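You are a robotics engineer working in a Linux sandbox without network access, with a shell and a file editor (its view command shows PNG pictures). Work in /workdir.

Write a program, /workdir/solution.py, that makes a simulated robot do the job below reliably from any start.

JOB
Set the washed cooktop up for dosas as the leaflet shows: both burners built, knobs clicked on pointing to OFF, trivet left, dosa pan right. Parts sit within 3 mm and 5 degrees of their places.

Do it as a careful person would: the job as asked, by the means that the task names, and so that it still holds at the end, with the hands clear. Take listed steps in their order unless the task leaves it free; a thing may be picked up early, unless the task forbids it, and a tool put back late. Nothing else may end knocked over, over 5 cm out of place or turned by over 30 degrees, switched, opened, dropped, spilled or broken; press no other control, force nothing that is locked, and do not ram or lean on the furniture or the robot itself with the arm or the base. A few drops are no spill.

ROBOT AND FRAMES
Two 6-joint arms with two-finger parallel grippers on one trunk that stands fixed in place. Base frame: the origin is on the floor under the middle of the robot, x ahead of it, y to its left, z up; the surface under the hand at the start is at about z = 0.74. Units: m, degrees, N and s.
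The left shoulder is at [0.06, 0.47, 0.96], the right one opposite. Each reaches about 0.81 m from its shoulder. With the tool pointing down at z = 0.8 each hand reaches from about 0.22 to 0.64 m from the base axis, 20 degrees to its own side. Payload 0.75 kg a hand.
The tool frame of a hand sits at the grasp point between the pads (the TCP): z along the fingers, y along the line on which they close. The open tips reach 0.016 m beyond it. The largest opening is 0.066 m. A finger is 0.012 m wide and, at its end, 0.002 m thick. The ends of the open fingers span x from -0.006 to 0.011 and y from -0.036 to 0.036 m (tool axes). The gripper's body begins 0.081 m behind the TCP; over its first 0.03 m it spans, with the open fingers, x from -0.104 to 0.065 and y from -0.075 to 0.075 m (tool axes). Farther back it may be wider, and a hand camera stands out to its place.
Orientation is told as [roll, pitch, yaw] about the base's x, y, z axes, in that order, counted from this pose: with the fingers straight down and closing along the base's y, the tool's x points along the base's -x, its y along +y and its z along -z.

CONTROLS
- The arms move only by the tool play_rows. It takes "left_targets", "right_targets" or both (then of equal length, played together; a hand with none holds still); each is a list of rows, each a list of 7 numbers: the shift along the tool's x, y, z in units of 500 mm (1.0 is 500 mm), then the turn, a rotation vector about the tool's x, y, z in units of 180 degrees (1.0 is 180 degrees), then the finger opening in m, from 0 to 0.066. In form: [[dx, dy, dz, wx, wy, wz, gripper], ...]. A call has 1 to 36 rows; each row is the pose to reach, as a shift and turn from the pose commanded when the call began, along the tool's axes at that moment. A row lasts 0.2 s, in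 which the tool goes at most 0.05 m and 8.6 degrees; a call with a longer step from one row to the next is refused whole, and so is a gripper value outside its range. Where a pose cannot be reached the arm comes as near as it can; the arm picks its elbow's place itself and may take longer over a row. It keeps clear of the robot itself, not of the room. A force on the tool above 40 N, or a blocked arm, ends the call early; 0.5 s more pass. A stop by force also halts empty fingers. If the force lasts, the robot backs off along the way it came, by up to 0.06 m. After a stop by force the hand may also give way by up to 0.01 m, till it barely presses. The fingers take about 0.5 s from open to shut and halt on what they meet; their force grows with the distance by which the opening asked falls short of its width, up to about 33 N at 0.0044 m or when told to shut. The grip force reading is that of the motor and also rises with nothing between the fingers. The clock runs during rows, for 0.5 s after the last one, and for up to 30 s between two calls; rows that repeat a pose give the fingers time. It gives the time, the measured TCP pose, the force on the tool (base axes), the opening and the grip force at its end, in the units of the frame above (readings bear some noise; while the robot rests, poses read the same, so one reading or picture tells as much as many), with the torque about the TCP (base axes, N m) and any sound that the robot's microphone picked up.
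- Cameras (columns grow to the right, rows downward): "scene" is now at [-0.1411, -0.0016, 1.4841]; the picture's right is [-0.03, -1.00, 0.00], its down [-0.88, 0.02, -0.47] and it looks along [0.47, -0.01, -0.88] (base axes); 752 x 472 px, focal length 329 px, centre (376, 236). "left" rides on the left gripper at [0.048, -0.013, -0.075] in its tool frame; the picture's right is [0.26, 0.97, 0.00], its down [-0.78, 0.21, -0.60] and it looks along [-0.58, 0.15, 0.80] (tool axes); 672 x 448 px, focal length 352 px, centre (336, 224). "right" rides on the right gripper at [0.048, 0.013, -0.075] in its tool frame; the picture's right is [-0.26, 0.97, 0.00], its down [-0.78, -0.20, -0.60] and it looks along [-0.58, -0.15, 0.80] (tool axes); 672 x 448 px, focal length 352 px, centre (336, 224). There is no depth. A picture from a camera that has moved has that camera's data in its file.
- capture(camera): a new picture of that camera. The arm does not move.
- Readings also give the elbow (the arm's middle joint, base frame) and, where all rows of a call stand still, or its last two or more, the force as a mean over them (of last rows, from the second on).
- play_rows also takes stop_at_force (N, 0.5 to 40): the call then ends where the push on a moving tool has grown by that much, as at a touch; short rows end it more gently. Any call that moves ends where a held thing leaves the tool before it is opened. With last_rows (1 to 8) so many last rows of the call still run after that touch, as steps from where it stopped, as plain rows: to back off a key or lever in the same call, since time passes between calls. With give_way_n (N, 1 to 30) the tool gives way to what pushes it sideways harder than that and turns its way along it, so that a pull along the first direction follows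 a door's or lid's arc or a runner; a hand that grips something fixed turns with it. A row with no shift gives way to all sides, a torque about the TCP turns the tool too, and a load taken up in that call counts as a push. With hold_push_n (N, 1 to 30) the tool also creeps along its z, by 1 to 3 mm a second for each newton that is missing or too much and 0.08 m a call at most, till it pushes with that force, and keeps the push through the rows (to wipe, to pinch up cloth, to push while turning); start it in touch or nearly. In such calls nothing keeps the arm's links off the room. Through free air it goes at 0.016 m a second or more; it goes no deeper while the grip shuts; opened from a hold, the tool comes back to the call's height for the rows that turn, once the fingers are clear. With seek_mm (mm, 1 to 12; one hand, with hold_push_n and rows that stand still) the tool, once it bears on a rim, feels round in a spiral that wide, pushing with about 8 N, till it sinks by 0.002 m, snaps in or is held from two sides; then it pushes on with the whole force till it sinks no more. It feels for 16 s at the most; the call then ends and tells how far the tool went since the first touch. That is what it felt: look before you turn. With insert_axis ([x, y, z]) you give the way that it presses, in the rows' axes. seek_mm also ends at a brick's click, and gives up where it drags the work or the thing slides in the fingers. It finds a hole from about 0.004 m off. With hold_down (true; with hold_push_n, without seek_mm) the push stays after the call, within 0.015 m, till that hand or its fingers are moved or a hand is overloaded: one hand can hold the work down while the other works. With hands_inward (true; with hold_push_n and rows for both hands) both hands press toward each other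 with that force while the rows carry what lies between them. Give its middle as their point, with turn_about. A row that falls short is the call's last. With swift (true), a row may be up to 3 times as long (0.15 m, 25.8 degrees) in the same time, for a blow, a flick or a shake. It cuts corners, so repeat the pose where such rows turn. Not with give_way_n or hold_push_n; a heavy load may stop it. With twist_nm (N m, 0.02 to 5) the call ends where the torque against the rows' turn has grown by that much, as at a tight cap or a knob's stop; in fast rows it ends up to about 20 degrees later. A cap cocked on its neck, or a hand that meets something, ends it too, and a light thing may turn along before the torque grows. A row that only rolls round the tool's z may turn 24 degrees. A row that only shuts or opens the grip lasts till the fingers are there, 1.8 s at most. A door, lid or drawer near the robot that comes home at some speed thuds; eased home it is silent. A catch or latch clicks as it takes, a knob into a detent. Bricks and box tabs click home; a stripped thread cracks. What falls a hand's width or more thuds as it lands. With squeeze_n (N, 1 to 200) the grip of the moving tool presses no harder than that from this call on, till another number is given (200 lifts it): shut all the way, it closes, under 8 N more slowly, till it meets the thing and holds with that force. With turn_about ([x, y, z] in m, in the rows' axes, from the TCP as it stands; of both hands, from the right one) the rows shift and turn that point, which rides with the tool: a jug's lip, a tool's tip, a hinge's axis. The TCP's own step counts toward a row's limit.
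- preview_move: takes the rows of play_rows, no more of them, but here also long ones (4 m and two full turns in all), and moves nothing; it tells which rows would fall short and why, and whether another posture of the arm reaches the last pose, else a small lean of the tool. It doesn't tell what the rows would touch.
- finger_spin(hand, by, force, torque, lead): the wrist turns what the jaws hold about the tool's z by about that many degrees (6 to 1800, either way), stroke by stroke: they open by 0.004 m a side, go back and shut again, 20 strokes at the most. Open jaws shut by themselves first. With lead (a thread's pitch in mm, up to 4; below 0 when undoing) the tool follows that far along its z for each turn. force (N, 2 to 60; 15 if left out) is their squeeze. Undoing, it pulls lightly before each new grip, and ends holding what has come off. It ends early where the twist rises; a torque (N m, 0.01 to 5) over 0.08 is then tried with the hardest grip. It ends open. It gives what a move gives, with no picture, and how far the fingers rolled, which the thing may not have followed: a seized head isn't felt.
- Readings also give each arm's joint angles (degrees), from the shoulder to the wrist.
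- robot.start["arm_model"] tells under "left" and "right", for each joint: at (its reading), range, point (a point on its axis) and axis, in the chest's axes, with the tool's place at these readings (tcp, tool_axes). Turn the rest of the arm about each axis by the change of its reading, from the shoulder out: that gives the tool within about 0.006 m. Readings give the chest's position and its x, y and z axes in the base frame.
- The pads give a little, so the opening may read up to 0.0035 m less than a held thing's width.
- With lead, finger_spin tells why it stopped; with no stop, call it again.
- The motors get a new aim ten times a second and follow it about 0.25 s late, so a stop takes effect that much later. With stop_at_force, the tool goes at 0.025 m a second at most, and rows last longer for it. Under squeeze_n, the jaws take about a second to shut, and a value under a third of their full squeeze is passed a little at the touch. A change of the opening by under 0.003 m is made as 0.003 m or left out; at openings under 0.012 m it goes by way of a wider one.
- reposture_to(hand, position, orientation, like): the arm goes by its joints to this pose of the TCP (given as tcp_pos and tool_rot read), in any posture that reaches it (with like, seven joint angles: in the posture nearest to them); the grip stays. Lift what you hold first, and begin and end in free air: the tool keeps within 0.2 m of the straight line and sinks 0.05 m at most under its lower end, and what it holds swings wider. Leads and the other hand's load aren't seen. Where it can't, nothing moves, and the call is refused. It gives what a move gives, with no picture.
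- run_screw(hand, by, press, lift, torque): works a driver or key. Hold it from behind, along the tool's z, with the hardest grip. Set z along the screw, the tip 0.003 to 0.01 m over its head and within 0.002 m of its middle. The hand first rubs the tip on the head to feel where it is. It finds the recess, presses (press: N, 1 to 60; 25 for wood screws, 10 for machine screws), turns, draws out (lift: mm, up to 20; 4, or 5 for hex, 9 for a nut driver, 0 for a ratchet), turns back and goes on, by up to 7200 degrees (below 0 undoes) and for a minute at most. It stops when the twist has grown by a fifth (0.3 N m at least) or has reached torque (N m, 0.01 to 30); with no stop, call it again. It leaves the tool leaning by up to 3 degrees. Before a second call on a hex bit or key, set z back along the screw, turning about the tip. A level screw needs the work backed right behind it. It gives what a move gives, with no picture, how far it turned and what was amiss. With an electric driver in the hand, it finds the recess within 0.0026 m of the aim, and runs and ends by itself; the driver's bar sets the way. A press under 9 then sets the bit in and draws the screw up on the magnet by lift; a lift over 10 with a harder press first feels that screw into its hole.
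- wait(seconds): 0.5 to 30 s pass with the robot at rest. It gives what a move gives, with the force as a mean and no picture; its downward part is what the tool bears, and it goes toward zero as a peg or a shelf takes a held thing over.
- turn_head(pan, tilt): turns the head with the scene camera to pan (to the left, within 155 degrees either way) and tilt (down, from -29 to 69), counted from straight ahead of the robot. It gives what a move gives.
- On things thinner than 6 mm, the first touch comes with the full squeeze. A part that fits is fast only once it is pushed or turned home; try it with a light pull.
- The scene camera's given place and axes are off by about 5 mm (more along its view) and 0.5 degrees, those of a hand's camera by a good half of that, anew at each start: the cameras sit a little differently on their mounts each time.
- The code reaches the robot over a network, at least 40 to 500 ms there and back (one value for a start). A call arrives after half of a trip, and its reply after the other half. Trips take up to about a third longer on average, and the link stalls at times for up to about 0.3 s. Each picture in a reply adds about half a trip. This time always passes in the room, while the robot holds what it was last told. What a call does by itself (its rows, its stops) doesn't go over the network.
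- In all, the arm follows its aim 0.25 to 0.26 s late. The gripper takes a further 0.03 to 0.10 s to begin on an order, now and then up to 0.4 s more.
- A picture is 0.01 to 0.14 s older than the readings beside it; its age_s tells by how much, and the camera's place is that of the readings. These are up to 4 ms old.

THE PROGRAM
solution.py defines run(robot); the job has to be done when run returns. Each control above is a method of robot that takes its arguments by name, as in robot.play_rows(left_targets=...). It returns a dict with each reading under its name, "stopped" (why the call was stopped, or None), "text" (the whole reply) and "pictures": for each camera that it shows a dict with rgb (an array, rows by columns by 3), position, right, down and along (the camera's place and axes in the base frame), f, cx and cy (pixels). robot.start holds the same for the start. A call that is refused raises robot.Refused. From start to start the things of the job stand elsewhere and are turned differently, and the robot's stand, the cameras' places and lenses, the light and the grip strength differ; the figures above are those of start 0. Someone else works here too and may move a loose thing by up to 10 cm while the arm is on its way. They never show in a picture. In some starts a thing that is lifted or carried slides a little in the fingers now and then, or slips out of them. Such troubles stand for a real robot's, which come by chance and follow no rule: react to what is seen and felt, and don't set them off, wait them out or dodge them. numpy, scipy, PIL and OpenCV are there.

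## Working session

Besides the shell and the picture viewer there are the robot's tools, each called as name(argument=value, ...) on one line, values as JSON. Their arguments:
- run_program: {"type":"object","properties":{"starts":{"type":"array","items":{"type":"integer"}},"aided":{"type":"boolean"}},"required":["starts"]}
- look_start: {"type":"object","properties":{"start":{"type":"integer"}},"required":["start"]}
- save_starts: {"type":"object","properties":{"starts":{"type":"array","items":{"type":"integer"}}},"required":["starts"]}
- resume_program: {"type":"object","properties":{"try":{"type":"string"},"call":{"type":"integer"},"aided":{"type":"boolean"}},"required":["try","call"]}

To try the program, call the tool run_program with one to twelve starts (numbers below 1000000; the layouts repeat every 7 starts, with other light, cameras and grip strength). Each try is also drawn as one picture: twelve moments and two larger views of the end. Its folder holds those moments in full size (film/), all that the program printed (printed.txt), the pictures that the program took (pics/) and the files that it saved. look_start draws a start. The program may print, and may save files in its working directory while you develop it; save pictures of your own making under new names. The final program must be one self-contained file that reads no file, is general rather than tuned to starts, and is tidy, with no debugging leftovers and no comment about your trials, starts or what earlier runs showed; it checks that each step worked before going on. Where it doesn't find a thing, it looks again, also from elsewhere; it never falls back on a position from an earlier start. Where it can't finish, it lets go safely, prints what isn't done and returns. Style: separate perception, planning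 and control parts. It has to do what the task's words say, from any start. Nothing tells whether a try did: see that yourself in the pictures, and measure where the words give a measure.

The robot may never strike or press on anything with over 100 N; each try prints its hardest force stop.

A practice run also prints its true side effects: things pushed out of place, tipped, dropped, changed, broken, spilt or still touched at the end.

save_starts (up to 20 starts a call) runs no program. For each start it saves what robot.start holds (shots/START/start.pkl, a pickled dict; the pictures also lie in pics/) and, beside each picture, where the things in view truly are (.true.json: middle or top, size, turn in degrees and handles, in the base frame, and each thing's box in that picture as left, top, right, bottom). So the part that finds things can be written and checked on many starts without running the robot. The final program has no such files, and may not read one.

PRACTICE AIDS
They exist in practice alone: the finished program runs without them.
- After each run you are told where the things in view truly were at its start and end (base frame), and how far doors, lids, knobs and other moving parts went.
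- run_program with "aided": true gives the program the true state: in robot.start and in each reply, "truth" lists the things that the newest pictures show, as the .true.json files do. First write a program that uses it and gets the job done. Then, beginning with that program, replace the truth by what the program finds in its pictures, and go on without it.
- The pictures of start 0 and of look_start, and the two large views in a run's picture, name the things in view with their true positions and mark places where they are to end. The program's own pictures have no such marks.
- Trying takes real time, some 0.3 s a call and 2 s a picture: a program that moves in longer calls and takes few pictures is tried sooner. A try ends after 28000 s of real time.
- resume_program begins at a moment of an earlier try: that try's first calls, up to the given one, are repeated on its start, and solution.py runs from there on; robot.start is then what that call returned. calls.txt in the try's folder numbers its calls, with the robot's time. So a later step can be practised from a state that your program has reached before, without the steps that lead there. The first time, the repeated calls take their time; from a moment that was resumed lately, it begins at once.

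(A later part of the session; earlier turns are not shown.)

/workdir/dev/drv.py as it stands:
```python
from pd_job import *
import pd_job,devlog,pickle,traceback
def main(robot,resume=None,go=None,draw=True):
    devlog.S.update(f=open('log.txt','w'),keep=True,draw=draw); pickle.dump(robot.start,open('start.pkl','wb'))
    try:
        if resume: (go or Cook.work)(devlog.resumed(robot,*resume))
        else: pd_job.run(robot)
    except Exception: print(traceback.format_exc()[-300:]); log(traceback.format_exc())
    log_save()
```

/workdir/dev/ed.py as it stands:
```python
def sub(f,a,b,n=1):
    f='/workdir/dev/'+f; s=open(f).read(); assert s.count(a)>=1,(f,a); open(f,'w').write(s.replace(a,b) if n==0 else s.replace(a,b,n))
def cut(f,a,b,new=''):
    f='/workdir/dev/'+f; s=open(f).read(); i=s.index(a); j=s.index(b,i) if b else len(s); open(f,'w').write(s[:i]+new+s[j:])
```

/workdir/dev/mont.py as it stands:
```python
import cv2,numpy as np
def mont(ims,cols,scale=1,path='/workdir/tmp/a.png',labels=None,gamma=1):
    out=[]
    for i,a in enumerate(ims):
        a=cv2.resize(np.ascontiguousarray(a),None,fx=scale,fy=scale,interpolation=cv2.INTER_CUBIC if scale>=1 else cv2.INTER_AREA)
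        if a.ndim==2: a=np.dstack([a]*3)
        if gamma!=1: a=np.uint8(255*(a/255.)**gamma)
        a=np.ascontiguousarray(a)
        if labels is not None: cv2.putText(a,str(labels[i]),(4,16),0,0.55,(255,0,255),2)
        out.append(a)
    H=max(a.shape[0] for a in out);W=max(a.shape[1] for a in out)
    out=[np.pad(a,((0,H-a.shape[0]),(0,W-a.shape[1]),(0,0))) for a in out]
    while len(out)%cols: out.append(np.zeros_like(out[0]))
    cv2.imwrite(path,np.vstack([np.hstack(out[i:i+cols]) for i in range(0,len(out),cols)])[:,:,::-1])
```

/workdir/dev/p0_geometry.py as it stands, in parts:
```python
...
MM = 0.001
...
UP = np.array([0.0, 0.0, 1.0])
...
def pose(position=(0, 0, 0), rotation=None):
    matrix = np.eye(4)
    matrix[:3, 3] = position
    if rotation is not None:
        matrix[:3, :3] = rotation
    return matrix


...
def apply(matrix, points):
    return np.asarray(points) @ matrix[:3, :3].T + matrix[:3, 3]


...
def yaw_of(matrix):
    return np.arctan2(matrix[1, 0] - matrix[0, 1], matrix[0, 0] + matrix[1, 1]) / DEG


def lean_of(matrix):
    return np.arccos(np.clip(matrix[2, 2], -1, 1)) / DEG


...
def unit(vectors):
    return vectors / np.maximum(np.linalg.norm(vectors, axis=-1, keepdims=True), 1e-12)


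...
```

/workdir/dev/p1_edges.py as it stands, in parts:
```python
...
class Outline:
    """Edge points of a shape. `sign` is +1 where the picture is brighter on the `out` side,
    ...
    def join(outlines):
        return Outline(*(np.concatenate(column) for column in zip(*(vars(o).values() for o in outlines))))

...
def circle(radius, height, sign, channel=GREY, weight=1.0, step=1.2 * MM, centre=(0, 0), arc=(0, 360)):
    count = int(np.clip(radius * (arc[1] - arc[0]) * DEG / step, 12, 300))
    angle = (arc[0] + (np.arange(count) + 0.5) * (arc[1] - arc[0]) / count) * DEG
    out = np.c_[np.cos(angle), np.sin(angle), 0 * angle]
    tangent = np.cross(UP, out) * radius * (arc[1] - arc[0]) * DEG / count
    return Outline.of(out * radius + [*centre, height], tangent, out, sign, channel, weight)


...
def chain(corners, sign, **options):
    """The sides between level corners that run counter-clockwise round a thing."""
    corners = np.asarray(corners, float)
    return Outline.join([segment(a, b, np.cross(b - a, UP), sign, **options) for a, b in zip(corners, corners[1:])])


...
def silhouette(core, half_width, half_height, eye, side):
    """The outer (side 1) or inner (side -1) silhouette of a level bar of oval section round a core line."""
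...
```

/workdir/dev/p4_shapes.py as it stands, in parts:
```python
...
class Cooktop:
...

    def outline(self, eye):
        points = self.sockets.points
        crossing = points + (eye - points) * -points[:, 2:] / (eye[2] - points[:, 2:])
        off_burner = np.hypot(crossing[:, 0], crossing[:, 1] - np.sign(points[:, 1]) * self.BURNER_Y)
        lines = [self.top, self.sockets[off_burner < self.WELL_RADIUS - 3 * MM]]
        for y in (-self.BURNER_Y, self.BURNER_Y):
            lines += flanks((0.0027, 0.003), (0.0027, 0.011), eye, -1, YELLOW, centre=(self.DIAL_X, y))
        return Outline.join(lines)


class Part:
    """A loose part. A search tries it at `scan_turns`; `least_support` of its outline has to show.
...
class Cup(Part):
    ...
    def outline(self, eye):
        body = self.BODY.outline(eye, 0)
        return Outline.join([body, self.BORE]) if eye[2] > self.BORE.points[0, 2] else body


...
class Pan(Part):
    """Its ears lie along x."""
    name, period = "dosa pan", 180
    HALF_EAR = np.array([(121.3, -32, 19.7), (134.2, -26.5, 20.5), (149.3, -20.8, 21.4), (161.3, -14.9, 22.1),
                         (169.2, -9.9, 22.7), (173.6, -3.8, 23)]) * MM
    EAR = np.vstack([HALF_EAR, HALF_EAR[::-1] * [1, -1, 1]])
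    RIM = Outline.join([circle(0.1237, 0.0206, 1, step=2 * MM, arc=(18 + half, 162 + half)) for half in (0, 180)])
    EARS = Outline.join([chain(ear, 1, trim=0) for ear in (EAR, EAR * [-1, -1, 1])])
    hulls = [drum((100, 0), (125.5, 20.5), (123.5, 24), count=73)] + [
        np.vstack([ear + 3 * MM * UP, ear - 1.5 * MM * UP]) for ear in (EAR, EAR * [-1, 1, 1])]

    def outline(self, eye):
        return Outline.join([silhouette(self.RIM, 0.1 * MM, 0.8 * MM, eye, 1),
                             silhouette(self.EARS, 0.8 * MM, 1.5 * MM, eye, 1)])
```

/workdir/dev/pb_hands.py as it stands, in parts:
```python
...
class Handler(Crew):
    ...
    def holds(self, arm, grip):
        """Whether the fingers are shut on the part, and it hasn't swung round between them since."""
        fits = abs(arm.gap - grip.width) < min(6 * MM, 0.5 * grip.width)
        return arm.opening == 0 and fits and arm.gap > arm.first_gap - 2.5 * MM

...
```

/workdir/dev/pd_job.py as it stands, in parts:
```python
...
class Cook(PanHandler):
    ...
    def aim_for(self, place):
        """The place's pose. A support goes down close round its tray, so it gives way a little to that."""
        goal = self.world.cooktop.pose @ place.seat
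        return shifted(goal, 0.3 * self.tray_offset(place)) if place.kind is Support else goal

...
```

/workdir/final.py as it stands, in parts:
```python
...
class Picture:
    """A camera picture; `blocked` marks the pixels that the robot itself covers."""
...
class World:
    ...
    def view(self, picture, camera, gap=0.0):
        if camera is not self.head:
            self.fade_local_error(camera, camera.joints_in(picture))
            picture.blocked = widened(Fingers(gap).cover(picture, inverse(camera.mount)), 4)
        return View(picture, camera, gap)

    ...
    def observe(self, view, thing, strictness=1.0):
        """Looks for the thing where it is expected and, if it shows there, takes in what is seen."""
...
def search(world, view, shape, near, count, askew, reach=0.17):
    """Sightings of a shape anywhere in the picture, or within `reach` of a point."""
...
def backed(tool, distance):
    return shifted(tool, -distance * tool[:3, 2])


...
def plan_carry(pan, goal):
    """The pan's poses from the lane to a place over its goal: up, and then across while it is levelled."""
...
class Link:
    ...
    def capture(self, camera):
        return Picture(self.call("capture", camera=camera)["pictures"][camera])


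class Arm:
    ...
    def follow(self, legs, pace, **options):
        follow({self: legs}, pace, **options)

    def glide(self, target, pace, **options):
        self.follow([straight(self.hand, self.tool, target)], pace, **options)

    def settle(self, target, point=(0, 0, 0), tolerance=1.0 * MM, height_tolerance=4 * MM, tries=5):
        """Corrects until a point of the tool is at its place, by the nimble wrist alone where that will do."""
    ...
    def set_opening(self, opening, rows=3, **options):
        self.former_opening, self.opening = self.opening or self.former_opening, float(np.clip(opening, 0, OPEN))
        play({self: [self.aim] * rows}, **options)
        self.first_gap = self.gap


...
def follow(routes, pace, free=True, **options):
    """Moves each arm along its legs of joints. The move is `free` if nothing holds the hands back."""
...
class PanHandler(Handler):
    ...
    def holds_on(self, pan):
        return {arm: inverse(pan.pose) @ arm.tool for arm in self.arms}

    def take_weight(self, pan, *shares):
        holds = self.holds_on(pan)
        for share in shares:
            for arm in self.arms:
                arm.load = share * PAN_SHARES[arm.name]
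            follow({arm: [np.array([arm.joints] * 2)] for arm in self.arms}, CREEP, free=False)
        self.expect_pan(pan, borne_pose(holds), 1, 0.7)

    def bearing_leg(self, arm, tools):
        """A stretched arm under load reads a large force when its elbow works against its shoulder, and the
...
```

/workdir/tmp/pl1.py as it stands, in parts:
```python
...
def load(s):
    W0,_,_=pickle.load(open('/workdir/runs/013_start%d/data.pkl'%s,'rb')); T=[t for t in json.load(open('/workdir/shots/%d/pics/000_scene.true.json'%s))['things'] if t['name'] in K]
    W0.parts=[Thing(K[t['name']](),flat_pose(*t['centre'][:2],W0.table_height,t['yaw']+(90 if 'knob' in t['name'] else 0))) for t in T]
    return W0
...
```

View /workdir/tmp/a.png

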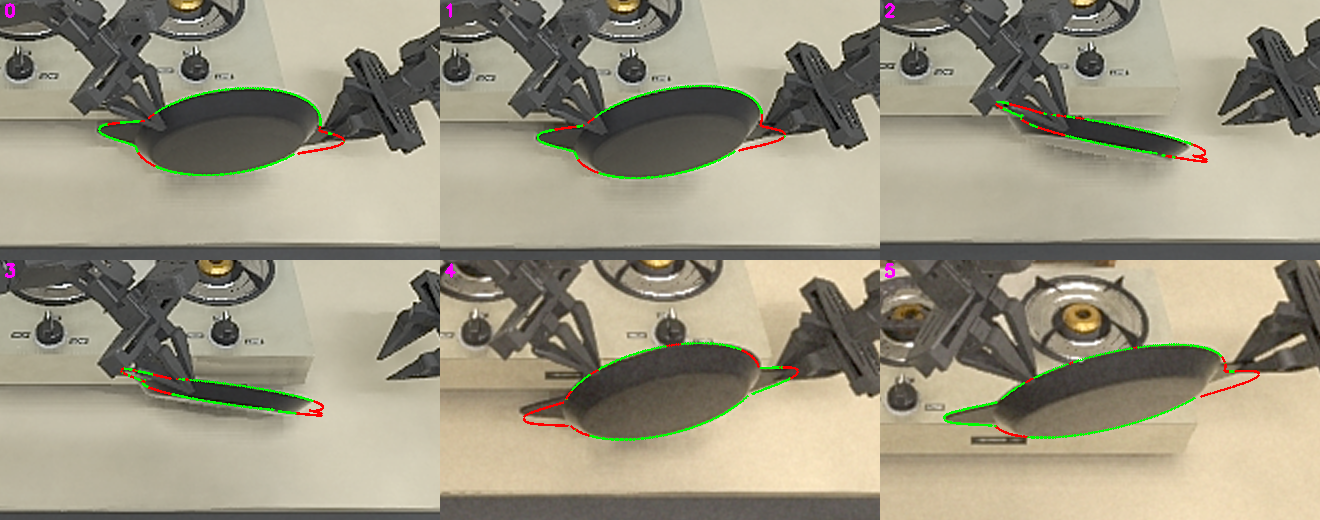

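```bash
cd /workdir; cat > tmp/t_p61.py <<'E'
import sys; sys.path.insert(0,'/workdir/dev')
from drv import *
def go(c):
    place=c.places[-1]; pan=place.part; goal=c.aim_for(place); left,right=c.arms; tools={a:a.tool for a in c.arms}; P=pan.pose.copy()
    def show(i):
        c.link.capture('scene'); t=[t for t in devlog.S['truth'] if 'dosa' in t['name']][0]; R=c.link.readings
        print(i,t['centre'],t['yaw'],t['tilt'],[round(a.gap*1000,1) for a in c.arms],R['left_contact_force'],R['right_contact_force'],R['left_gripper_force'])
    for deeper in (0,0,-2,4):
        left.load=0; left.set_opening(RIM_GRIP.opening); left.glide(backed(tools[left],0.02),SLOW)
        right.load=-3; right.glide(tools[right],SLOW,free=False); left.settle(backed(tools[left],0.02),FINGERTIP)
        left.glide(backed(tools[left],-deeper*MM),SLOW,free=False); left.set_opening(0,rows=4,squeeze_n=200); show('grip %d'%deeper)
        pan.pose=P.copy(); c.take_weight(pan,0.35,0.7,1)
        up,across=plan_carry(pan,goal); holds=c.holds_on(pan)
        for i in (0,1,2):
            try: follow({arm:[c.bearing_leg(arm,[s@h for s in up[i:i+1]])] for arm,h in holds.items()},0.7*SLOW)
            except Setback as e: print(e)
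            show(i)
        follow({arm:[c.bearing_leg(arm,[tools[arm]])] for arm in c.arms},0.7*SLOW,free=False)
def run(robot): main(robot,('077_start61',418),go,draw=False)
E
cp tmp/t_p61.py solution.py
```

```text
(no output)
```

resume_program(try="077_start61", call=418, aided=true)

```text
start 61: the program ran to its end; ended at 1320 s after 68 calls; force stops 0; side effects: hob pan is still touched; picture: runs/081_start61/film.png
truly, at the start (base frame, m): burner cup middle [0.348, 0.085, 0.776], turned -108.0 degrees; washed drip tray middle [0.288, 0.23, 0.747], turned -90.0 degrees; brass burner crown middle [0.341, -0.128, 0.748], turned -126.0 degrees; washed pan support middle [0.613, 0.321, 0.755], turned -93.0 degrees; burner cup middle [0.327, -0.003, 0.776], turned -108.0 degrees; washed drip tray middle [0.299, -0.509, 0.747], turned -105.0 degrees; brass burner crown middle [0.226, -0.068, 0.748], turned -88.0 degrees; washed pan support middle [0.345, 0.455, 0.755], turned -40.0 degrees; washed trivet middle [0.281, -0.291, 0.745], turned -87.0 degrees; washed dosa pan middle [0.624, -0.47, 0.753], turned -6.0 degrees; cooktop knob middle [0.219, 0.051, 0.756], turned -21.0 degrees; cooktop knob middle [0.247, -0.145, 0.756], turned 176.0 degrees
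truly, at the end (base frame, m): washed drip tray middle [0.585, 0.085, 0.83], turned -58.0 degrees; brass burner crown middle [0.585, -0.185, 0.838], turned -126.0 degrees; washed pan support middle [0.585, -0.186, 0.85], turned -135.0 degrees; burner cup middle [0.585, -0.185, 0.8], turned -75.0 degrees; washed drip tray middle [0.585, -0.185, 0.83], turned -76.0 degrees; washed pan support middle [0.584, 0.084, 0.85], turned 135.0 degrees; washed trivet middle [0.585, 0.085, 0.866], turned -90.0 degrees; washed dosa pan middle [0.294, -0.16, 0.862], turned -83.0 degrees; cooktop knob middle [0.419, 0.085, 0.853], turned -90.0 degrees; cooktop knob middle [0.419, -0.185, 0.853], turned -90.0 degrees
grip 0 [0.298, -0.157, 0.86] -85.0 78 [5.3, 5.9] [2.4, -2.8, 0.4] [-0.1, 1.0, -1.5] 29.4
0 [0.293, -0.158, 0.875] -82.0 80 [4.8, 4.8] [-1.2, 1.9, -10.2] [-2.3, -1.2, -5.7] 28.8
1 [0.296, -0.159, 0.888] -82.0 79 [5.0, 4.8] [6.8, -6.4, -8.1] [2.7, -1.7, -4.4] 29.5
2 [0.293, -0.157, 0.899] -81.0 78 [5.0, 4.8] [-1.3, 0.9, -9.8] [1.9, -2.6, -5.4] 29.3
grip 0 [0.295, -0.162, 0.861] -84.0 80 [5.3, 5.3] [-1.1, 1.0, -0.6] [-1.0, -3.2, 2.7] 29.2
0 [0.294, -0.162, 0.875] -83.0 80 [5.3, 5.0] [3.1, -0.8, -9.0] [-2.7, -1.1, -5.1] 29.1
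1 [0.297, -0.163, 0.888] -83.0 78 [5.3, 5.0] [0.8, 2.7, -9.6] [4.1, -0.7, -4.7] 28.7
2 [0.293, -0.163, 0.9] -82.0 77 [5.3, 5.3] [-4.2, 6.4, -11.9] [0.6, -1.0, -6.5] 28.9
grip -2 [0.295, -0.162, 0.862] -84.0 81 [5.3, 5.3] [1.7, -1.8, 0.4] [-1.3, -1.8, -0.5] 28.5
0 [0.293, -0.162, 0.875] -83.0 80 [5.3, 5.0] [4.6, -2.8, -8.0] [0.5, -2.3, -5.3] 29.1
1 [0.295, -0.163, 0.889] -82.0 78 [5.3, 5.0] [-0.4, 3.0, -8.3] [-0.6, -2.2, -4.6] 28.9
2 [0.295, -0.162, 0.901] -82.0 77 [5.0, 5.0] [3.6, -2.7, -7.7] [3.2, -0.7, -4.3] 29.4
grip 4 [0.294, -0.162, 0.861] -83.0 80 [5.3, 5.3] [-1.6, 1.9, -0.2] [0.6, -2.2, 4.3] 28.8
0 [0.291, -0.163, 0.874] -82.0 80 [5.0, 5.0] [5.3, -3.2, -7.3] [-0.5, -2.8, -6.7] 28.7
1 [0.293, -0.163, 0.887] -82.0 78 [5.0, 5.0] [6.3, -5.3, -9.3] [1.8, -1.3, -4.7] 29.0
2 [0.293, -0.163, 0.9] -82.0 77 [5.0, 5.0] [4.6, -3.1, -7.4] [4.3, -0.8, -4.7] 29.1
```

```bash
cd /workdir/dev; sed -n '/^def silhouette/,/^def /p' p1_edges.py | head -20; python3 - <<'E'
from ed import *
sub('p4_shapes.py','''    def outline(self, eye):
        return Outline.join([silhouette(self.RIM, 0.1 * MM, 0.8 * MM, eye, 1),
                             silhouette(self.EARS, 0.8 * MM, 1.5 * MM, eye, 1)])''','''    def outline(self, eye):
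        body = silhouette(self.RIM, 0.1 * MM, 0.8 * MM, eye, 1)
        if eye[2] < -0.05:
            body = Outline.join([body[~self.faces(body, eye)[0]][:0], body[self.faces(body, eye)],
                                 self.FOOT[~self.faces(self.FOOT, eye)]])
        return Outline.join([body, silhouette(self.EARS, 0.8 * MM, 1.5 * MM, eye, 1)])

    def faces(self, edge, eye):
        """Where along an edge the outside of the wall faces the eye."""
        normals = unit(edge.points * [1, 1, 0]) * self.WALL_SLOPE - UP
        return ((eye - edge.points) * normals).sum(1) > 0'''.replace("body[~self.faces(body, eye)[0]][:0], ",""))
sub('p4_shapes.py','''    EARS = Outline.join([chain(ear''','''    FOOT, WALL_SLOPE = circle(0.102, 0, 1, step=2 * MM), 0.87
    EARS = Outline.join([chain(ear''')
E
cd ..; python3 tmp/sw1.py
```

```text
def silhouette(core, half_width, half_height, eye, side):
    """The outer (side 1) or inner (side -1) silhouette of a level bar of oval section round a core line."""
    out = unit(core.out)
    normal = unit(np.cross(core.tangent, eye - core.points))
    normal *= side * np.where((normal * out).sum(1, keepdims=True) < 0, -1, 1)
    sideways, upward = half_width * (normal * out).sum(1, keepdims=True), half_height * normal[:, 2:]
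    offset = (half_width * sideways * out + half_height * upward * UP) / np.hypot(sideways, upward)
    return replace(core, points=core.points + offset, out=normal)


def tinted(outline, sign, weight=1.0):
080_start60 0 [0. 0. 0.] sup 0.84 next [0.84 0.84 0.84 0.84 0.84] [-1.31  0.95  2.17] lean 79 80 yaw -79 -85.0 0.8s
080_start60 1 [0. 0. 0.] sup 0.84 next [0.84 0.84 0.84 0.84 0.84] [-1.21  1.63  2.18] lean 80 80 yaw -76 -82.0 0.6s
080_start60 2 [15.  0. 15.] sup 0.49 next [0.46 0.44 0.44 0.42 0.39] [-11.85  -6.95   5.98] lean 62 60 yaw -65 -78.0 0.7s
080_start60 5 [15.  0. 15.] sup 0.62 next [0.56 0.43 0.41 0.4  0.4 ] [-12.77  -4.11   3.28] lean 60 56 yaw -60 -72.0 0.7s
079_start61 0 [  0.   0. -15.] sup 0.85 next [0.85 0.85 0.85 0.85 0.85] [1.27 1.47 1.88] lean 80 80 yaw -84 -82.0 0.7s
079_start61 5 [  0.   0. -15.] sup 0.83 next [0.83 0.83 0.83 0.83 0.83] [ 1.92  0.59 -0.1 ] lean 68 68 yaw -85 -81.0 0.7s
```

View /workdir/tmp/a.png

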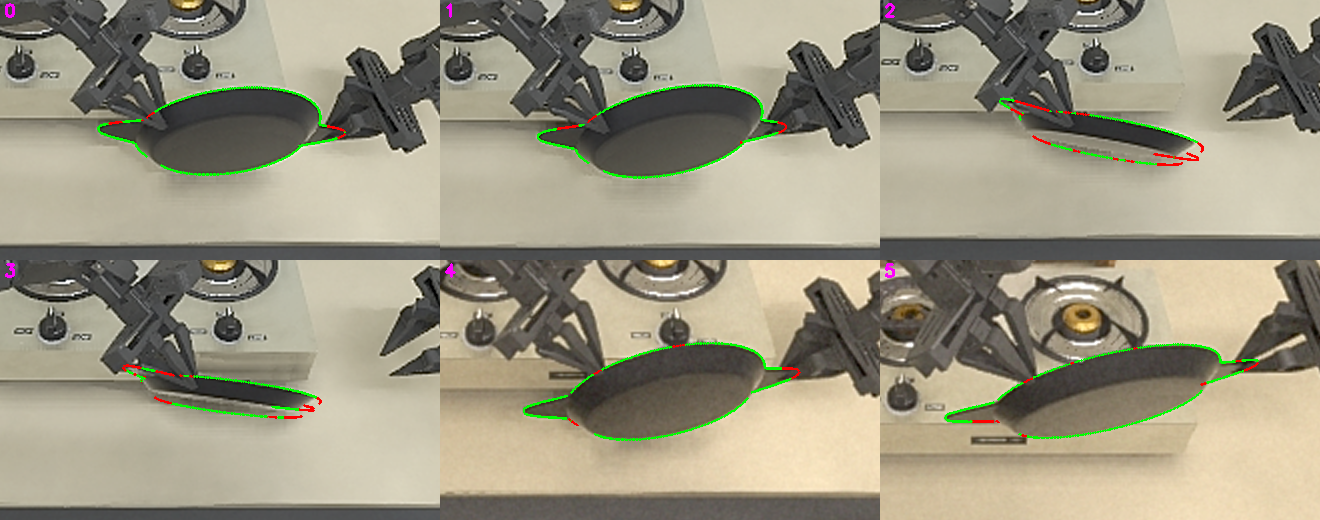

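```bash
cd /workdir; cat > tmp/sw2.py <<'E'
import sys,glob,re; sys.path.insert(0,'/workdir/dev')
from drv import *
for d in sorted(glob.glob('runs/07[237]_*')):
    m=re.search(r'\[(\d+) \d+s\] TRUTH reared',open(d+'/log.txt').read())
    if not m: continue
    n=int(m[1]); _,c=pickle.load(open(d+'/state_%03d.pkl'%n,'rb')); L=pickle.load(open(d+'/log.pkl','rb')); pan=c.places[-1].part; w=c.world
    r=L[n-1][2]; view=w.view(Picture(r['pictures']['scene']),w.head); t=[t for t in r['truth'] if 'dosa' in t['name']][0]
    w.observe(view,w.cooktop); f=w.observe(view,pan); W=pan.pose
    ck=w.cooktop.pose[:3,3]*1000-np.array([635,0,833.7] if int(d.split('start')[1])%7 in (2,4) else [585,-50,833.7])
    print(d[-2:],f and 'sup %.2f sur %.1f'%(f.support,f.surprise),((apply(W,(0,0,.012))-t['centre'])*1000).round(1),'cooktop',ck.round(1),'lean',round(lean_of(W)),t['tilt'],'yaw',round(yaw_of(W)),t['yaw'],'low',(apply(W,pan.shape.skin)[:,2].min()-w.table_height).round(4)*1000)
E
python3 tmp/sw2.py
```

```text
37 sup 0.90 sur 0.2 [-3.1 -1.3  1.8] cooktop [-2.  -4.6  1.9] lean 79 80 yaw -79 -85.0 low -0.7
38 sup 0.80 sur 0.4 [-2.5 -0.3  0.9] cooktop [-2.3 -0.5  0.4] lean 79 79 yaw -81 -87.0 low -0.8
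39 sup 0.89 sur 0.2 [-0.4  1.3  2.7] cooktop [-0.5  2.9  2.4] lean 79 79 yaw -80 -87.0 low -0.1
40 sup 0.82 sur 0.2 [-0.5 -0.9  2.5] cooktop [-0.1 -2.7  2.9] lean 80 80 yaw -80 -86.0 low -1.2
41 sup 0.82 sur 0.3 [-2.4  0.4  0.9] cooktop [-1.4  0.1  1. ] lean 79 79 yaw -80 -86.0 low -0.5
42 sup 0.84 sur 0.2 [6.  1.5 3.9] cooktop [ 8.6 -0.5  0.9] lean 78 79 yaw -80 -86.0 low 1.9
43 sup 0.83 sur 0.4 [-5.2  0.3  3.7] cooktop [-4.  -2.5  2.4] lean 79 79 yaw -81 -86.0 low -0.1
44 sup 0.88 sur 0.1 [-3.4 -0.4  1.6] cooktop [-2.5 -2.8  2.3] lean 83 83 yaw -77 -84.0 low -1.2
46 sup 0.88 sur 0.2 [-2.1  1.7  3.6] cooktop [-1.8  2.6  2.5] lean 79 80 yaw -80 -86.0 low 0.4
47 sup 0.85 sur 0.3 [-0.2 -0.5  2.5] cooktop [ 0.4 -2.5  2.5] lean 79 80 yaw -81 -86.0 low -0.7
48 sup 0.81 sur 0.2 [-3.3  4.   2.3] cooktop [-2.7  2.5  1.4] lean 79 79 yaw -80 -86.0 low 0.3
49 sup 0.83 sur 0.1 [7.9 1.  2.5] cooktop [ 9.  -0.1  1.4] lean 79 79 yaw -80 -86.0 low 0.6
51 sup 0.89 sur 0.2 [-2.6 -2.1  2.1] cooktop [-0.6 -4.5  1.3] lean 79 79 yaw -81 -86.0 low 0.2
52 sup 0.81 sur 0.2 [-3.2  0.   1.3] cooktop [-3.5 -0.7  1.2] lean 80 80 yaw -79 -86.0 low -0.8
53 sup 0.90 sur 0.2 [-1.3  1.3  2.1] cooktop [-2.7  3.2  2.9] lean 79 79 yaw -81 -87.0 low -1.3
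54 sup 0.84 sur 0.2 [-0.3 -0.4  2. ] cooktop [ 0.4 -3.1  2.2] lean 78 79 yaw -80 -86.0 low -0.3
55 sup 0.81 sur 0.2 [-0.9  3.2  2.2] cooktop [-0.9  2.8  2. ] lean 79 79 yaw -80 -87.0 low -0.3
57 sup 0.85 sur 0.1 [-3.5 -1.   0.6] cooktop [-3.  -3.4  1.3] lean 83 83 yaw -76 -84.0 low -1.1
59 sup 0.82 sur 0.1 [-3.7  0.7  2.5] cooktop [-3.4  0.6  0.9] lean 79 79 yaw -80 -87.0 low 0.9
60 sup 0.88 sur 0.2 [-1.1  1.   3. ] cooktop [-1.5  3.1  1.8] lean 80 80 yaw -79 -86.0 low 0.3
61 sup 0.84 sur 0.3 [1.1 1.  1.9] cooktop [ 1.7 -1.2  1.8] lean 78 79 yaw -80 -86.0 low -1.1
62 sup 0.84 sur 0.0 [-1.6  1.7  2.3] cooktop [-1.4  1.   1.9] lean 85 85 yaw -77 -84.0 low -0.8
63 sup 0.81 sur 0.2 [ 7.  -0.1  1.7] cooktop [ 8.4 -1.8  1.3] lean 79 79 yaw -80 -86.0 low -0.1
64 sup 0.83 sur 0.2 [-5.2 -0.2  3.6] cooktop [-3.7 -2.9  1.9] lean 79 80 yaw -81 -86.0 low 1.0
65 sup 0.88 sur 0.2 [-5.5  0.8  3. ] cooktop [-2.7 -2.7  1.2] lean 79 80 yaw -80 -86.0 low 1.1
66 sup 0.80 sur 0.3 [-3.1  0.8 -0. ] cooktop [-2.6 -0.1  0.4] lean 79 80 yaw -79 -86.0 low -1.1
67 sup 0.89 sur 0.2 [-2.   1.9  3.1] cooktop [-1.7  4.   2. ] lean 79 79 yaw -80 -86.0 low 0.4
68 sup 0.83 sur 0.3 [-0.7 -0.1  1.9] cooktop [ 0.4 -1.6  2. ] lean 79 79 yaw -81 -86.0 low -0.6
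```

```bash
cd /workdir; wc -l dev/p*.py; cat dev/pc_pan.py
```

```text
   119 dev/p0_geometry.py
   354 dev/p1_edges.py
    59 dev/p2_gripper.py
    63 dev/p3_kinematics.py
   223 dev/p4_shapes.py
   225 dev/p5_world.py
   113 dev/p6_search.py
   195 dev/p7_paths.py
   225 dev/p8_grips.py
   136 dev/p8b_pan.py
   207 dev/p9_arm.py
   163 dev/pa_looks.py
   307 dev/pb_hands.py
   271 dev/pc_pan.py
   219 dev/pd_job.py
  2879 total
from pb_hands import *  #dev

# ======================================================================================
# Control 4: moving the pan.
# ======================================================================================

PAN_SHARES = {"left": 8.9, "right": 6.1}  # N, of its weight
PAN_PLAY = spread((6, 6, 3), (3, 2, 4))  # in the fingers
LANDING_DRIFT = np.array([1.1 * MM, 0, 0])  # it comes to rest this much farther away than it seems to hover


def borne_pose(holds):
    """Where the pan is by the arms that hold it: their grips fix a line in it, their turns the roll about that."""
    inner, outer = (np.array([apply(tool, FINGERTIP) for tool in tools])
                    for tools in (holds.values(), [arm.tool for arm in holds]))
    axes = Rotation.from_matrix([(arm.tool @ inverse(hold))[:3, :3] for arm, hold in holds.items()]).mean().as_matrix()
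    axes = turn(np.cross(unit(axes @ (inner[1] - inner[0])), unit(outer[1] - outer[0]))) @ axes
    return pose(outer.mean(0) - axes @ inner.mean(0), axes)


class PanHandler(Handler):
    def expect_pan(self, pan, where, shift_mm=6, turn_deg=3):
        self.world.put(pan, where, spread(shift_mm, turn_deg))

    def spot_pan(self, view, pan):
        """Its outline half fits at several poses close together, so the best of those is taken."""
        as_expected = self.world.match(view, pan)
        self.world.loosen(pan, PAN_PLAY)
        if self.world.match(view, pan) < as_expected + 0.06:
            self.world.loosen(pan, -PAN_PLAY)
        return self.world.observe(view, pan)

    def choose_ear(self, pan, yaw):
        """Both ears look alike: counts the one that lies nearer to this yaw as the pan's x."""
        if abs(wrap(yaw_of(pan.pose) - yaw)) > 90:
            self.world.put(pan, pan.pose @ flat_pose(0, 0, 0, 180), leeway(pan.shape, (1, 1, 1), 0.5, 1))

    def drag(self, arm, pan, grip, path):
        """Leads the pan over the table by its rim. Where it is seen to lag, the hand aims farther."""
        self.approach(arm, pan, grip)
        self.reach_in(arm, pan.pose @ grip.holding)
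        arm.set_opening(0, rows=4, squeeze_n=FULL_SQUEEZE)
        log("rim gap", arm.gap / MM)  #dev
        self.check_hold(arm, grip)
        hold, goal = inverse(pan.pose) @ arm.tool, path[-1]
        path = [pan.pose, *path[1:]]
        for _ in range(3):
            arm.follow([leg_through(arm.hand, [arm.tool] + [step @ hold for step in path[1:]])], 1.5 * SLOW, free=False)
            self.check_hold(arm, grip)
            end = arm.tool @ inverse(hold)
            self.world.put(pan, flat_pose(*end[:2, 3], pan.pose[2, 3], yaw_of(end)), leeway(pan.shape, (8, 8, 1), 0.5, 5))
            seen = self.spot(self.snap(arm), pan)
            log("wanted", goal[:3, 3] / MM, yaw_of(goal), "got", pan.pose[:3, 3] / MM, yaw_of(pan.pose), seen); log_truth(self, pan, "dragged")  #dev
            lag = (goal - pan.pose)[:3, 3] * [1, 1, 0]
            if not seen or norm(lag) < 7 * MM or not at_launch(self.world, goal):
                break
            path = sliding(end, shifted(path[-1], lag))
        arm.relax()
        self.world.loosen(pan, leeway(pan.shape, (3, 3, 0.1), 0.1, 3))
        arm.set_opening(grip.opening)
        arm.glide(backed(arm.tool, NEAR), CARRY)
        self.verify(pan)

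    def fetch(self, arm, pan):
        """Drags the pan to the mouth of the lane."""
        for _ in range(6):
            self.choose_ear(pan, LAUNCH_YAW / 2)
            log("pan at", pan.pose[:3, 3] / MM, yaw_of(pan.pose)); log_truth(self, pan, "fetch")  #dev
            if at_launch(self.world, pan.pose):
                return
            plan = plan_drag(self.world, pan)
            if plan is None:
                break
            self.drag(arm, pan, *plan)
        raise Setback("the pan can't be brought within reach of both hands")

    def lead_ear(self, arm, steps):
        for load, stage in groupby(steps, key=lambda step: step[0]):
            arm.load = load
            tools = [tool for _, tool in stage]
            arm.follow([leg_through(arm.hand, [arm.tool, *tools])], SLOW, free=False)
            log("reared", arm.gap / MM, (arm.tool - tools[-1])[:3, 3] / MM, difference(tools[-1], arm.tool)[3:] / DEG, self.link.readings[arm.name + "_contact_force"])  #dev
            self.check_pinches(arm)

    def pinch_ear(self, arm, pan, grip):
        self.approach(arm, pan, grip)
        arm.glide(pan.pose @ grip.taking[0], SLOW, free=False)
        log("at ear", difference(pan.pose @ grip.taking[0], arm.tool) / U6)  #dev
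        arm.set_opening(0, rows=6, squeeze_n=FULL_SQUEEZE)
        log("ear gap", arm.gap / MM)  #dev
        self.check_pinches(arm)

    def pinch_rim(self, arm, pan):
        """Pinches the rim of the pan that the other hand holds, after a look from where its outline shows well."""
        def stance(back):
            return backed(pan.pose @ RIM_GRIP.holding, back)

        arm.opening = OPEN
        if lean_of(pan.pose) > 30:
            for tool in viewpoints(arm.hand, Relief(self.world), pan.pose[:3, 3], 0.36, 55, -150)[:20:7]:
                self.take_route(arm, tool)
                if self.spot_pan(self.get_bearings(arm), pan):
                    break
            else:
                raise Setback("the pan is not where it should stand")
            log_truth(self, pan, "vantage")  #dev
        self.take_route(arm, stance(FAR if lean_of(pan.pose) > 30 else NEAR))
        arm.opening = RIM_GRIP.opening
        arm.glide(stance(NEAR), SLOW)
        self.spot_pan(self.snap(arm), pan)
        log_truth(self, pan, "join")  #dev
        arm.glide(stance(0.025), SLOW)
        arm.settle(stance(0.025), FINGERTIP, tolerance=1.5 * MM)
        arm.glide(stance(0), SLOW, free=False)
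        log("at rim", difference(stance(0), arm.tool) / U6)  #dev
        arm.set_opening(0, rows=4, squeeze_n=FULL_SQUEEZE)
        log("rim gap", arm.gap / MM)  #dev
        self.check_hold(arm, RIM_GRIP)

    def stand_up(self, pan):
        """Stands the pan in the lane, with both hands on it. If that fails, it is laid down again where it was."""
        left, right = self.arms
        self.pinch_ear(right, pan, WEDGED_PINCH)
        steps = plan_rearing(self.world, pan)
        try:
            self.lead_ear(right, steps[1:])
            self.expect_pan(pan, right.tool @ inverse(EAR_PINCH.holding), 7, 5)
            self.link.capture("scene"); log_truth(self, pan, "reared"); checkpoint(self)  #dev
            for tries_left in (2, 1, 0):
                try:
                    return self.pinch_rim(left, pan)
                except Setback as setback:
                    log("SETBACK in join", setback)  #dev
                    if left.opening == 0:
                        left.set_opening(RIM_GRIP.opening)
                    left.glide(backed(left.tool, NEAR), SLOW)
                    self.world.loosen(pan, spread(5, 3))
                    if not tries_left:
                        raise
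        except Setback:
            self.miss(pan)
            if right.gap > 2 * MM:
                self.lead_ear(right, steps[nearest([tool for _, tool in steps], right.tool)::-1])
            raise

    def check_pinches(self, *arms):
        if min(arm.gap for arm in arms) < 2 * MM:
            raise Setback("the pan is not between the fingers")

    def holds_on(self, pan):
        return {arm: inverse(pan.pose) @ arm.tool for arm in self.arms}

    def take_weight(self, pan, *shares):
        holds = self.holds_on(pan)
        for share in shares:
            for arm in self.arms:
                arm.load = share * PAN_SHARES[arm.name]
            follow({arm: [np.array([arm.joints] * 2)] for arm in self.arms}, CREEP, free=False)
        self.expect_pan(pan, borne_pose(holds), 1, 0.7)
        log_truth(self, pan, "weight")  #dev

    def bearing_leg(self, arm, tools):
        """A stretched arm under load reads a large force when its elbow works against its shoulder, and the
        shoulder is too weak to lift. So it makes a short move up with the elbow, and down with the shoulder."""
        leg = leg_through(arm.hand, [arm.tool, *tools])
        if leg is not None and leg[0, ELBOW] < STRETCHED and np.ptp(leg[:, ELBOW]) < 7:
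            sparing_elbow = with_joint_at_rest(arm.hand, leg, ELBOW)
            sinks = sparing_elbow[-1, SHOULDER] > leg[0, SHOULDER]
            return sparing_elbow if sinks else with_joint_at_rest(arm.hand, leg, SHOULDER)
        return leg

    def bear(self, pan, path, pace, free=True):
        """Moves the pan through these poses with both hands; after a stop it goes on from where it is."""
        holds = self.holds_on(pan)
        for tries_left in range(4, -1, -1):
            try:
                follow({arm: [self.bearing_leg(arm, [step @ hold for step in path])] for arm, hold in holds.items()},
                       pace, free=free)
                break
            except Setback:
                self.check_pinches(*self.arms)
                path = path[nearest(path, borne_pose(holds)):]
                if not tries_left:
                    raise
        for arm, hold in holds.items(): log("  borne", arm.name, arm.gap / MM, (apply(arm.tool, FINGERTIP) - apply(path[-1] @ hold, FINGERTIP)) / MM, difference(path[-1] @ hold, arm.tool)[3:] / DEG, self.link.readings[arm.name + "_contact_force"], arm.joints.round(), arm.bias)  #dev
        self.check_pinches(*self.arms)
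        turned = norm(difference(pan.pose, path[-1])[3:]) / DEG
        self.expect_pan(pan, borne_pose(holds), 1 + turned / 40, (1.5 + turned / 25, 0.7, 0.7))
        self.watch(pan)

    def watch(self, pan):
        """Looks at the pan in the hands, through the left camera and from the head."""
        log_truth(self, pan, "by hands")  #dev
        self.spot_pan(self.snap(self.arms[0]), pan)
        log_truth(self, pan, "by left")  #dev
        if lean_of(pan.pose) < 30:
            view = self.world.view(self.link.capture("scene"), self.world.head)
            self.world.observe(view, self.world.cooktop)
            self.world.observe(view, pan)
            log_truth(self, pan, "by scene")  #dev

    def set_down(self, pan, goal):
        """Brings the pan true just over its goal and lowers it, until it is seen to sit there; then lets go."""
        def miss(height):
            found = difference(shifted(goal, height * UP), pan.pose)
            log("miss", height / MM, found / U6)  #dev
            return found

        goal = shifted(goal, -LANDING_DRIFT)
        for _ in range(3):
            for _ in range(5):
                self.bear(pan, [shifted(goal, 6 * MM * UP)], CREEP)
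                off = miss(6 * MM)
                if norm(off[:2]) < 1.2 * MM and abs(off[2]) < 3 * MM and norm(off[3:]) < 1.5 * DEG:
                    break
            for depth in (1.5 * MM, 3 * MM, 4 * MM):
                self.bear(pan, [shifted(goal, -depth * UP)], CREEP, free=False)
                if miss(0)[2] < 1.5 * MM and lean_of(pan.pose) < 1:
                    break
            if norm(miss(0)[:2]) < 1.6 * MM:
                break
        for arm in self.arms:
            arm.bias = np.zeros(6)
        self.take_weight(pan, 0.5, 0)
        self.link.capture("scene"); log_truth(self, pan, "rest")  #dev
        for arm, grip in zip(self.arms, (RIM_GRIP, EAR_PINCH)):
            arm.opening = grip.opening
        play({arm: [arm.aim] * 3 for arm in self.arms})
        self.world.put(pan, flat_pose(*pan.pose[:2, 3], goal[2, 3], yaw_of(pan.pose)), leeway(pan.shape, (3, 3, 0.6), 0.6, 3))
        for arm in self.arms:
            arm.glide(backed(arm.tool, NEAR), SLOW)

    def abandon(self, pan):
        """Lowers the pan onto whatever is under it, as far as the hands still have it."""
        holds = {arm: hold for arm, hold in self.holds_on(pan).items() if arm.opening == 0 and arm.gap > 2 * MM}
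        drop = Relief(self.world, [pan]).above(apply(pan.pose, pan.shape.skin), 0).min()
        with suppress(Setback):
            if holds and drop > 0:
                path = [shifted(pan.pose, -height * UP) for height in stepped(0, drop, 5)]
                follow({arm: [leg_through(arm.hand, [arm.tool] + [step @ hold for step in path])]
                        for arm, hold in holds.items()}, SLOW, free=False)
        self.miss(pan)

    def move_pan(self, pan, goal):
        self.fetch(self.arms[1], pan)
        checkpoint(self)  #dev
        self.stand_up(pan)
        checkpoint(self)  #dev
        try:
            self.take_weight(pan, 0.35, 0.7, 1)
            for path in plan_carry(pan, goal):
                self.bear(pan, path, 0.7 * SLOW)
            checkpoint(self)  #dev
            self.set_down(pan, goal)
        except Setback:
            self.abandon(pan)
            raise

    def adjust_pan(self, pan, goal):
        """Takes the pan up from its support again, to correct it by what it was seen to be off from above."""
        left, right = self.arms
        self.choose_ear(pan, yaw_of(goal))
        correction = goal @ inverse(pan.pose)
        self.pinch_ear(right, pan, EAR_PINCH)
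        self.pinch_rim(left, pan)
        self.world.loosen(pan, leeway(pan.shape, (2, 2, 0.5), 0.5, 1))
        self.watch(pan)
        goal = flat_pose(*(correction @ pan.pose)[:2, 3], goal[2, 3], yaw_of(correction @ pan.pose))
        self.take_weight(pan, 0.5, 1)
        self.bear(pan, [shifted(pan.pose, 8 * MM * UP)], CREEP)
        self.set_down(pan, goal)
```

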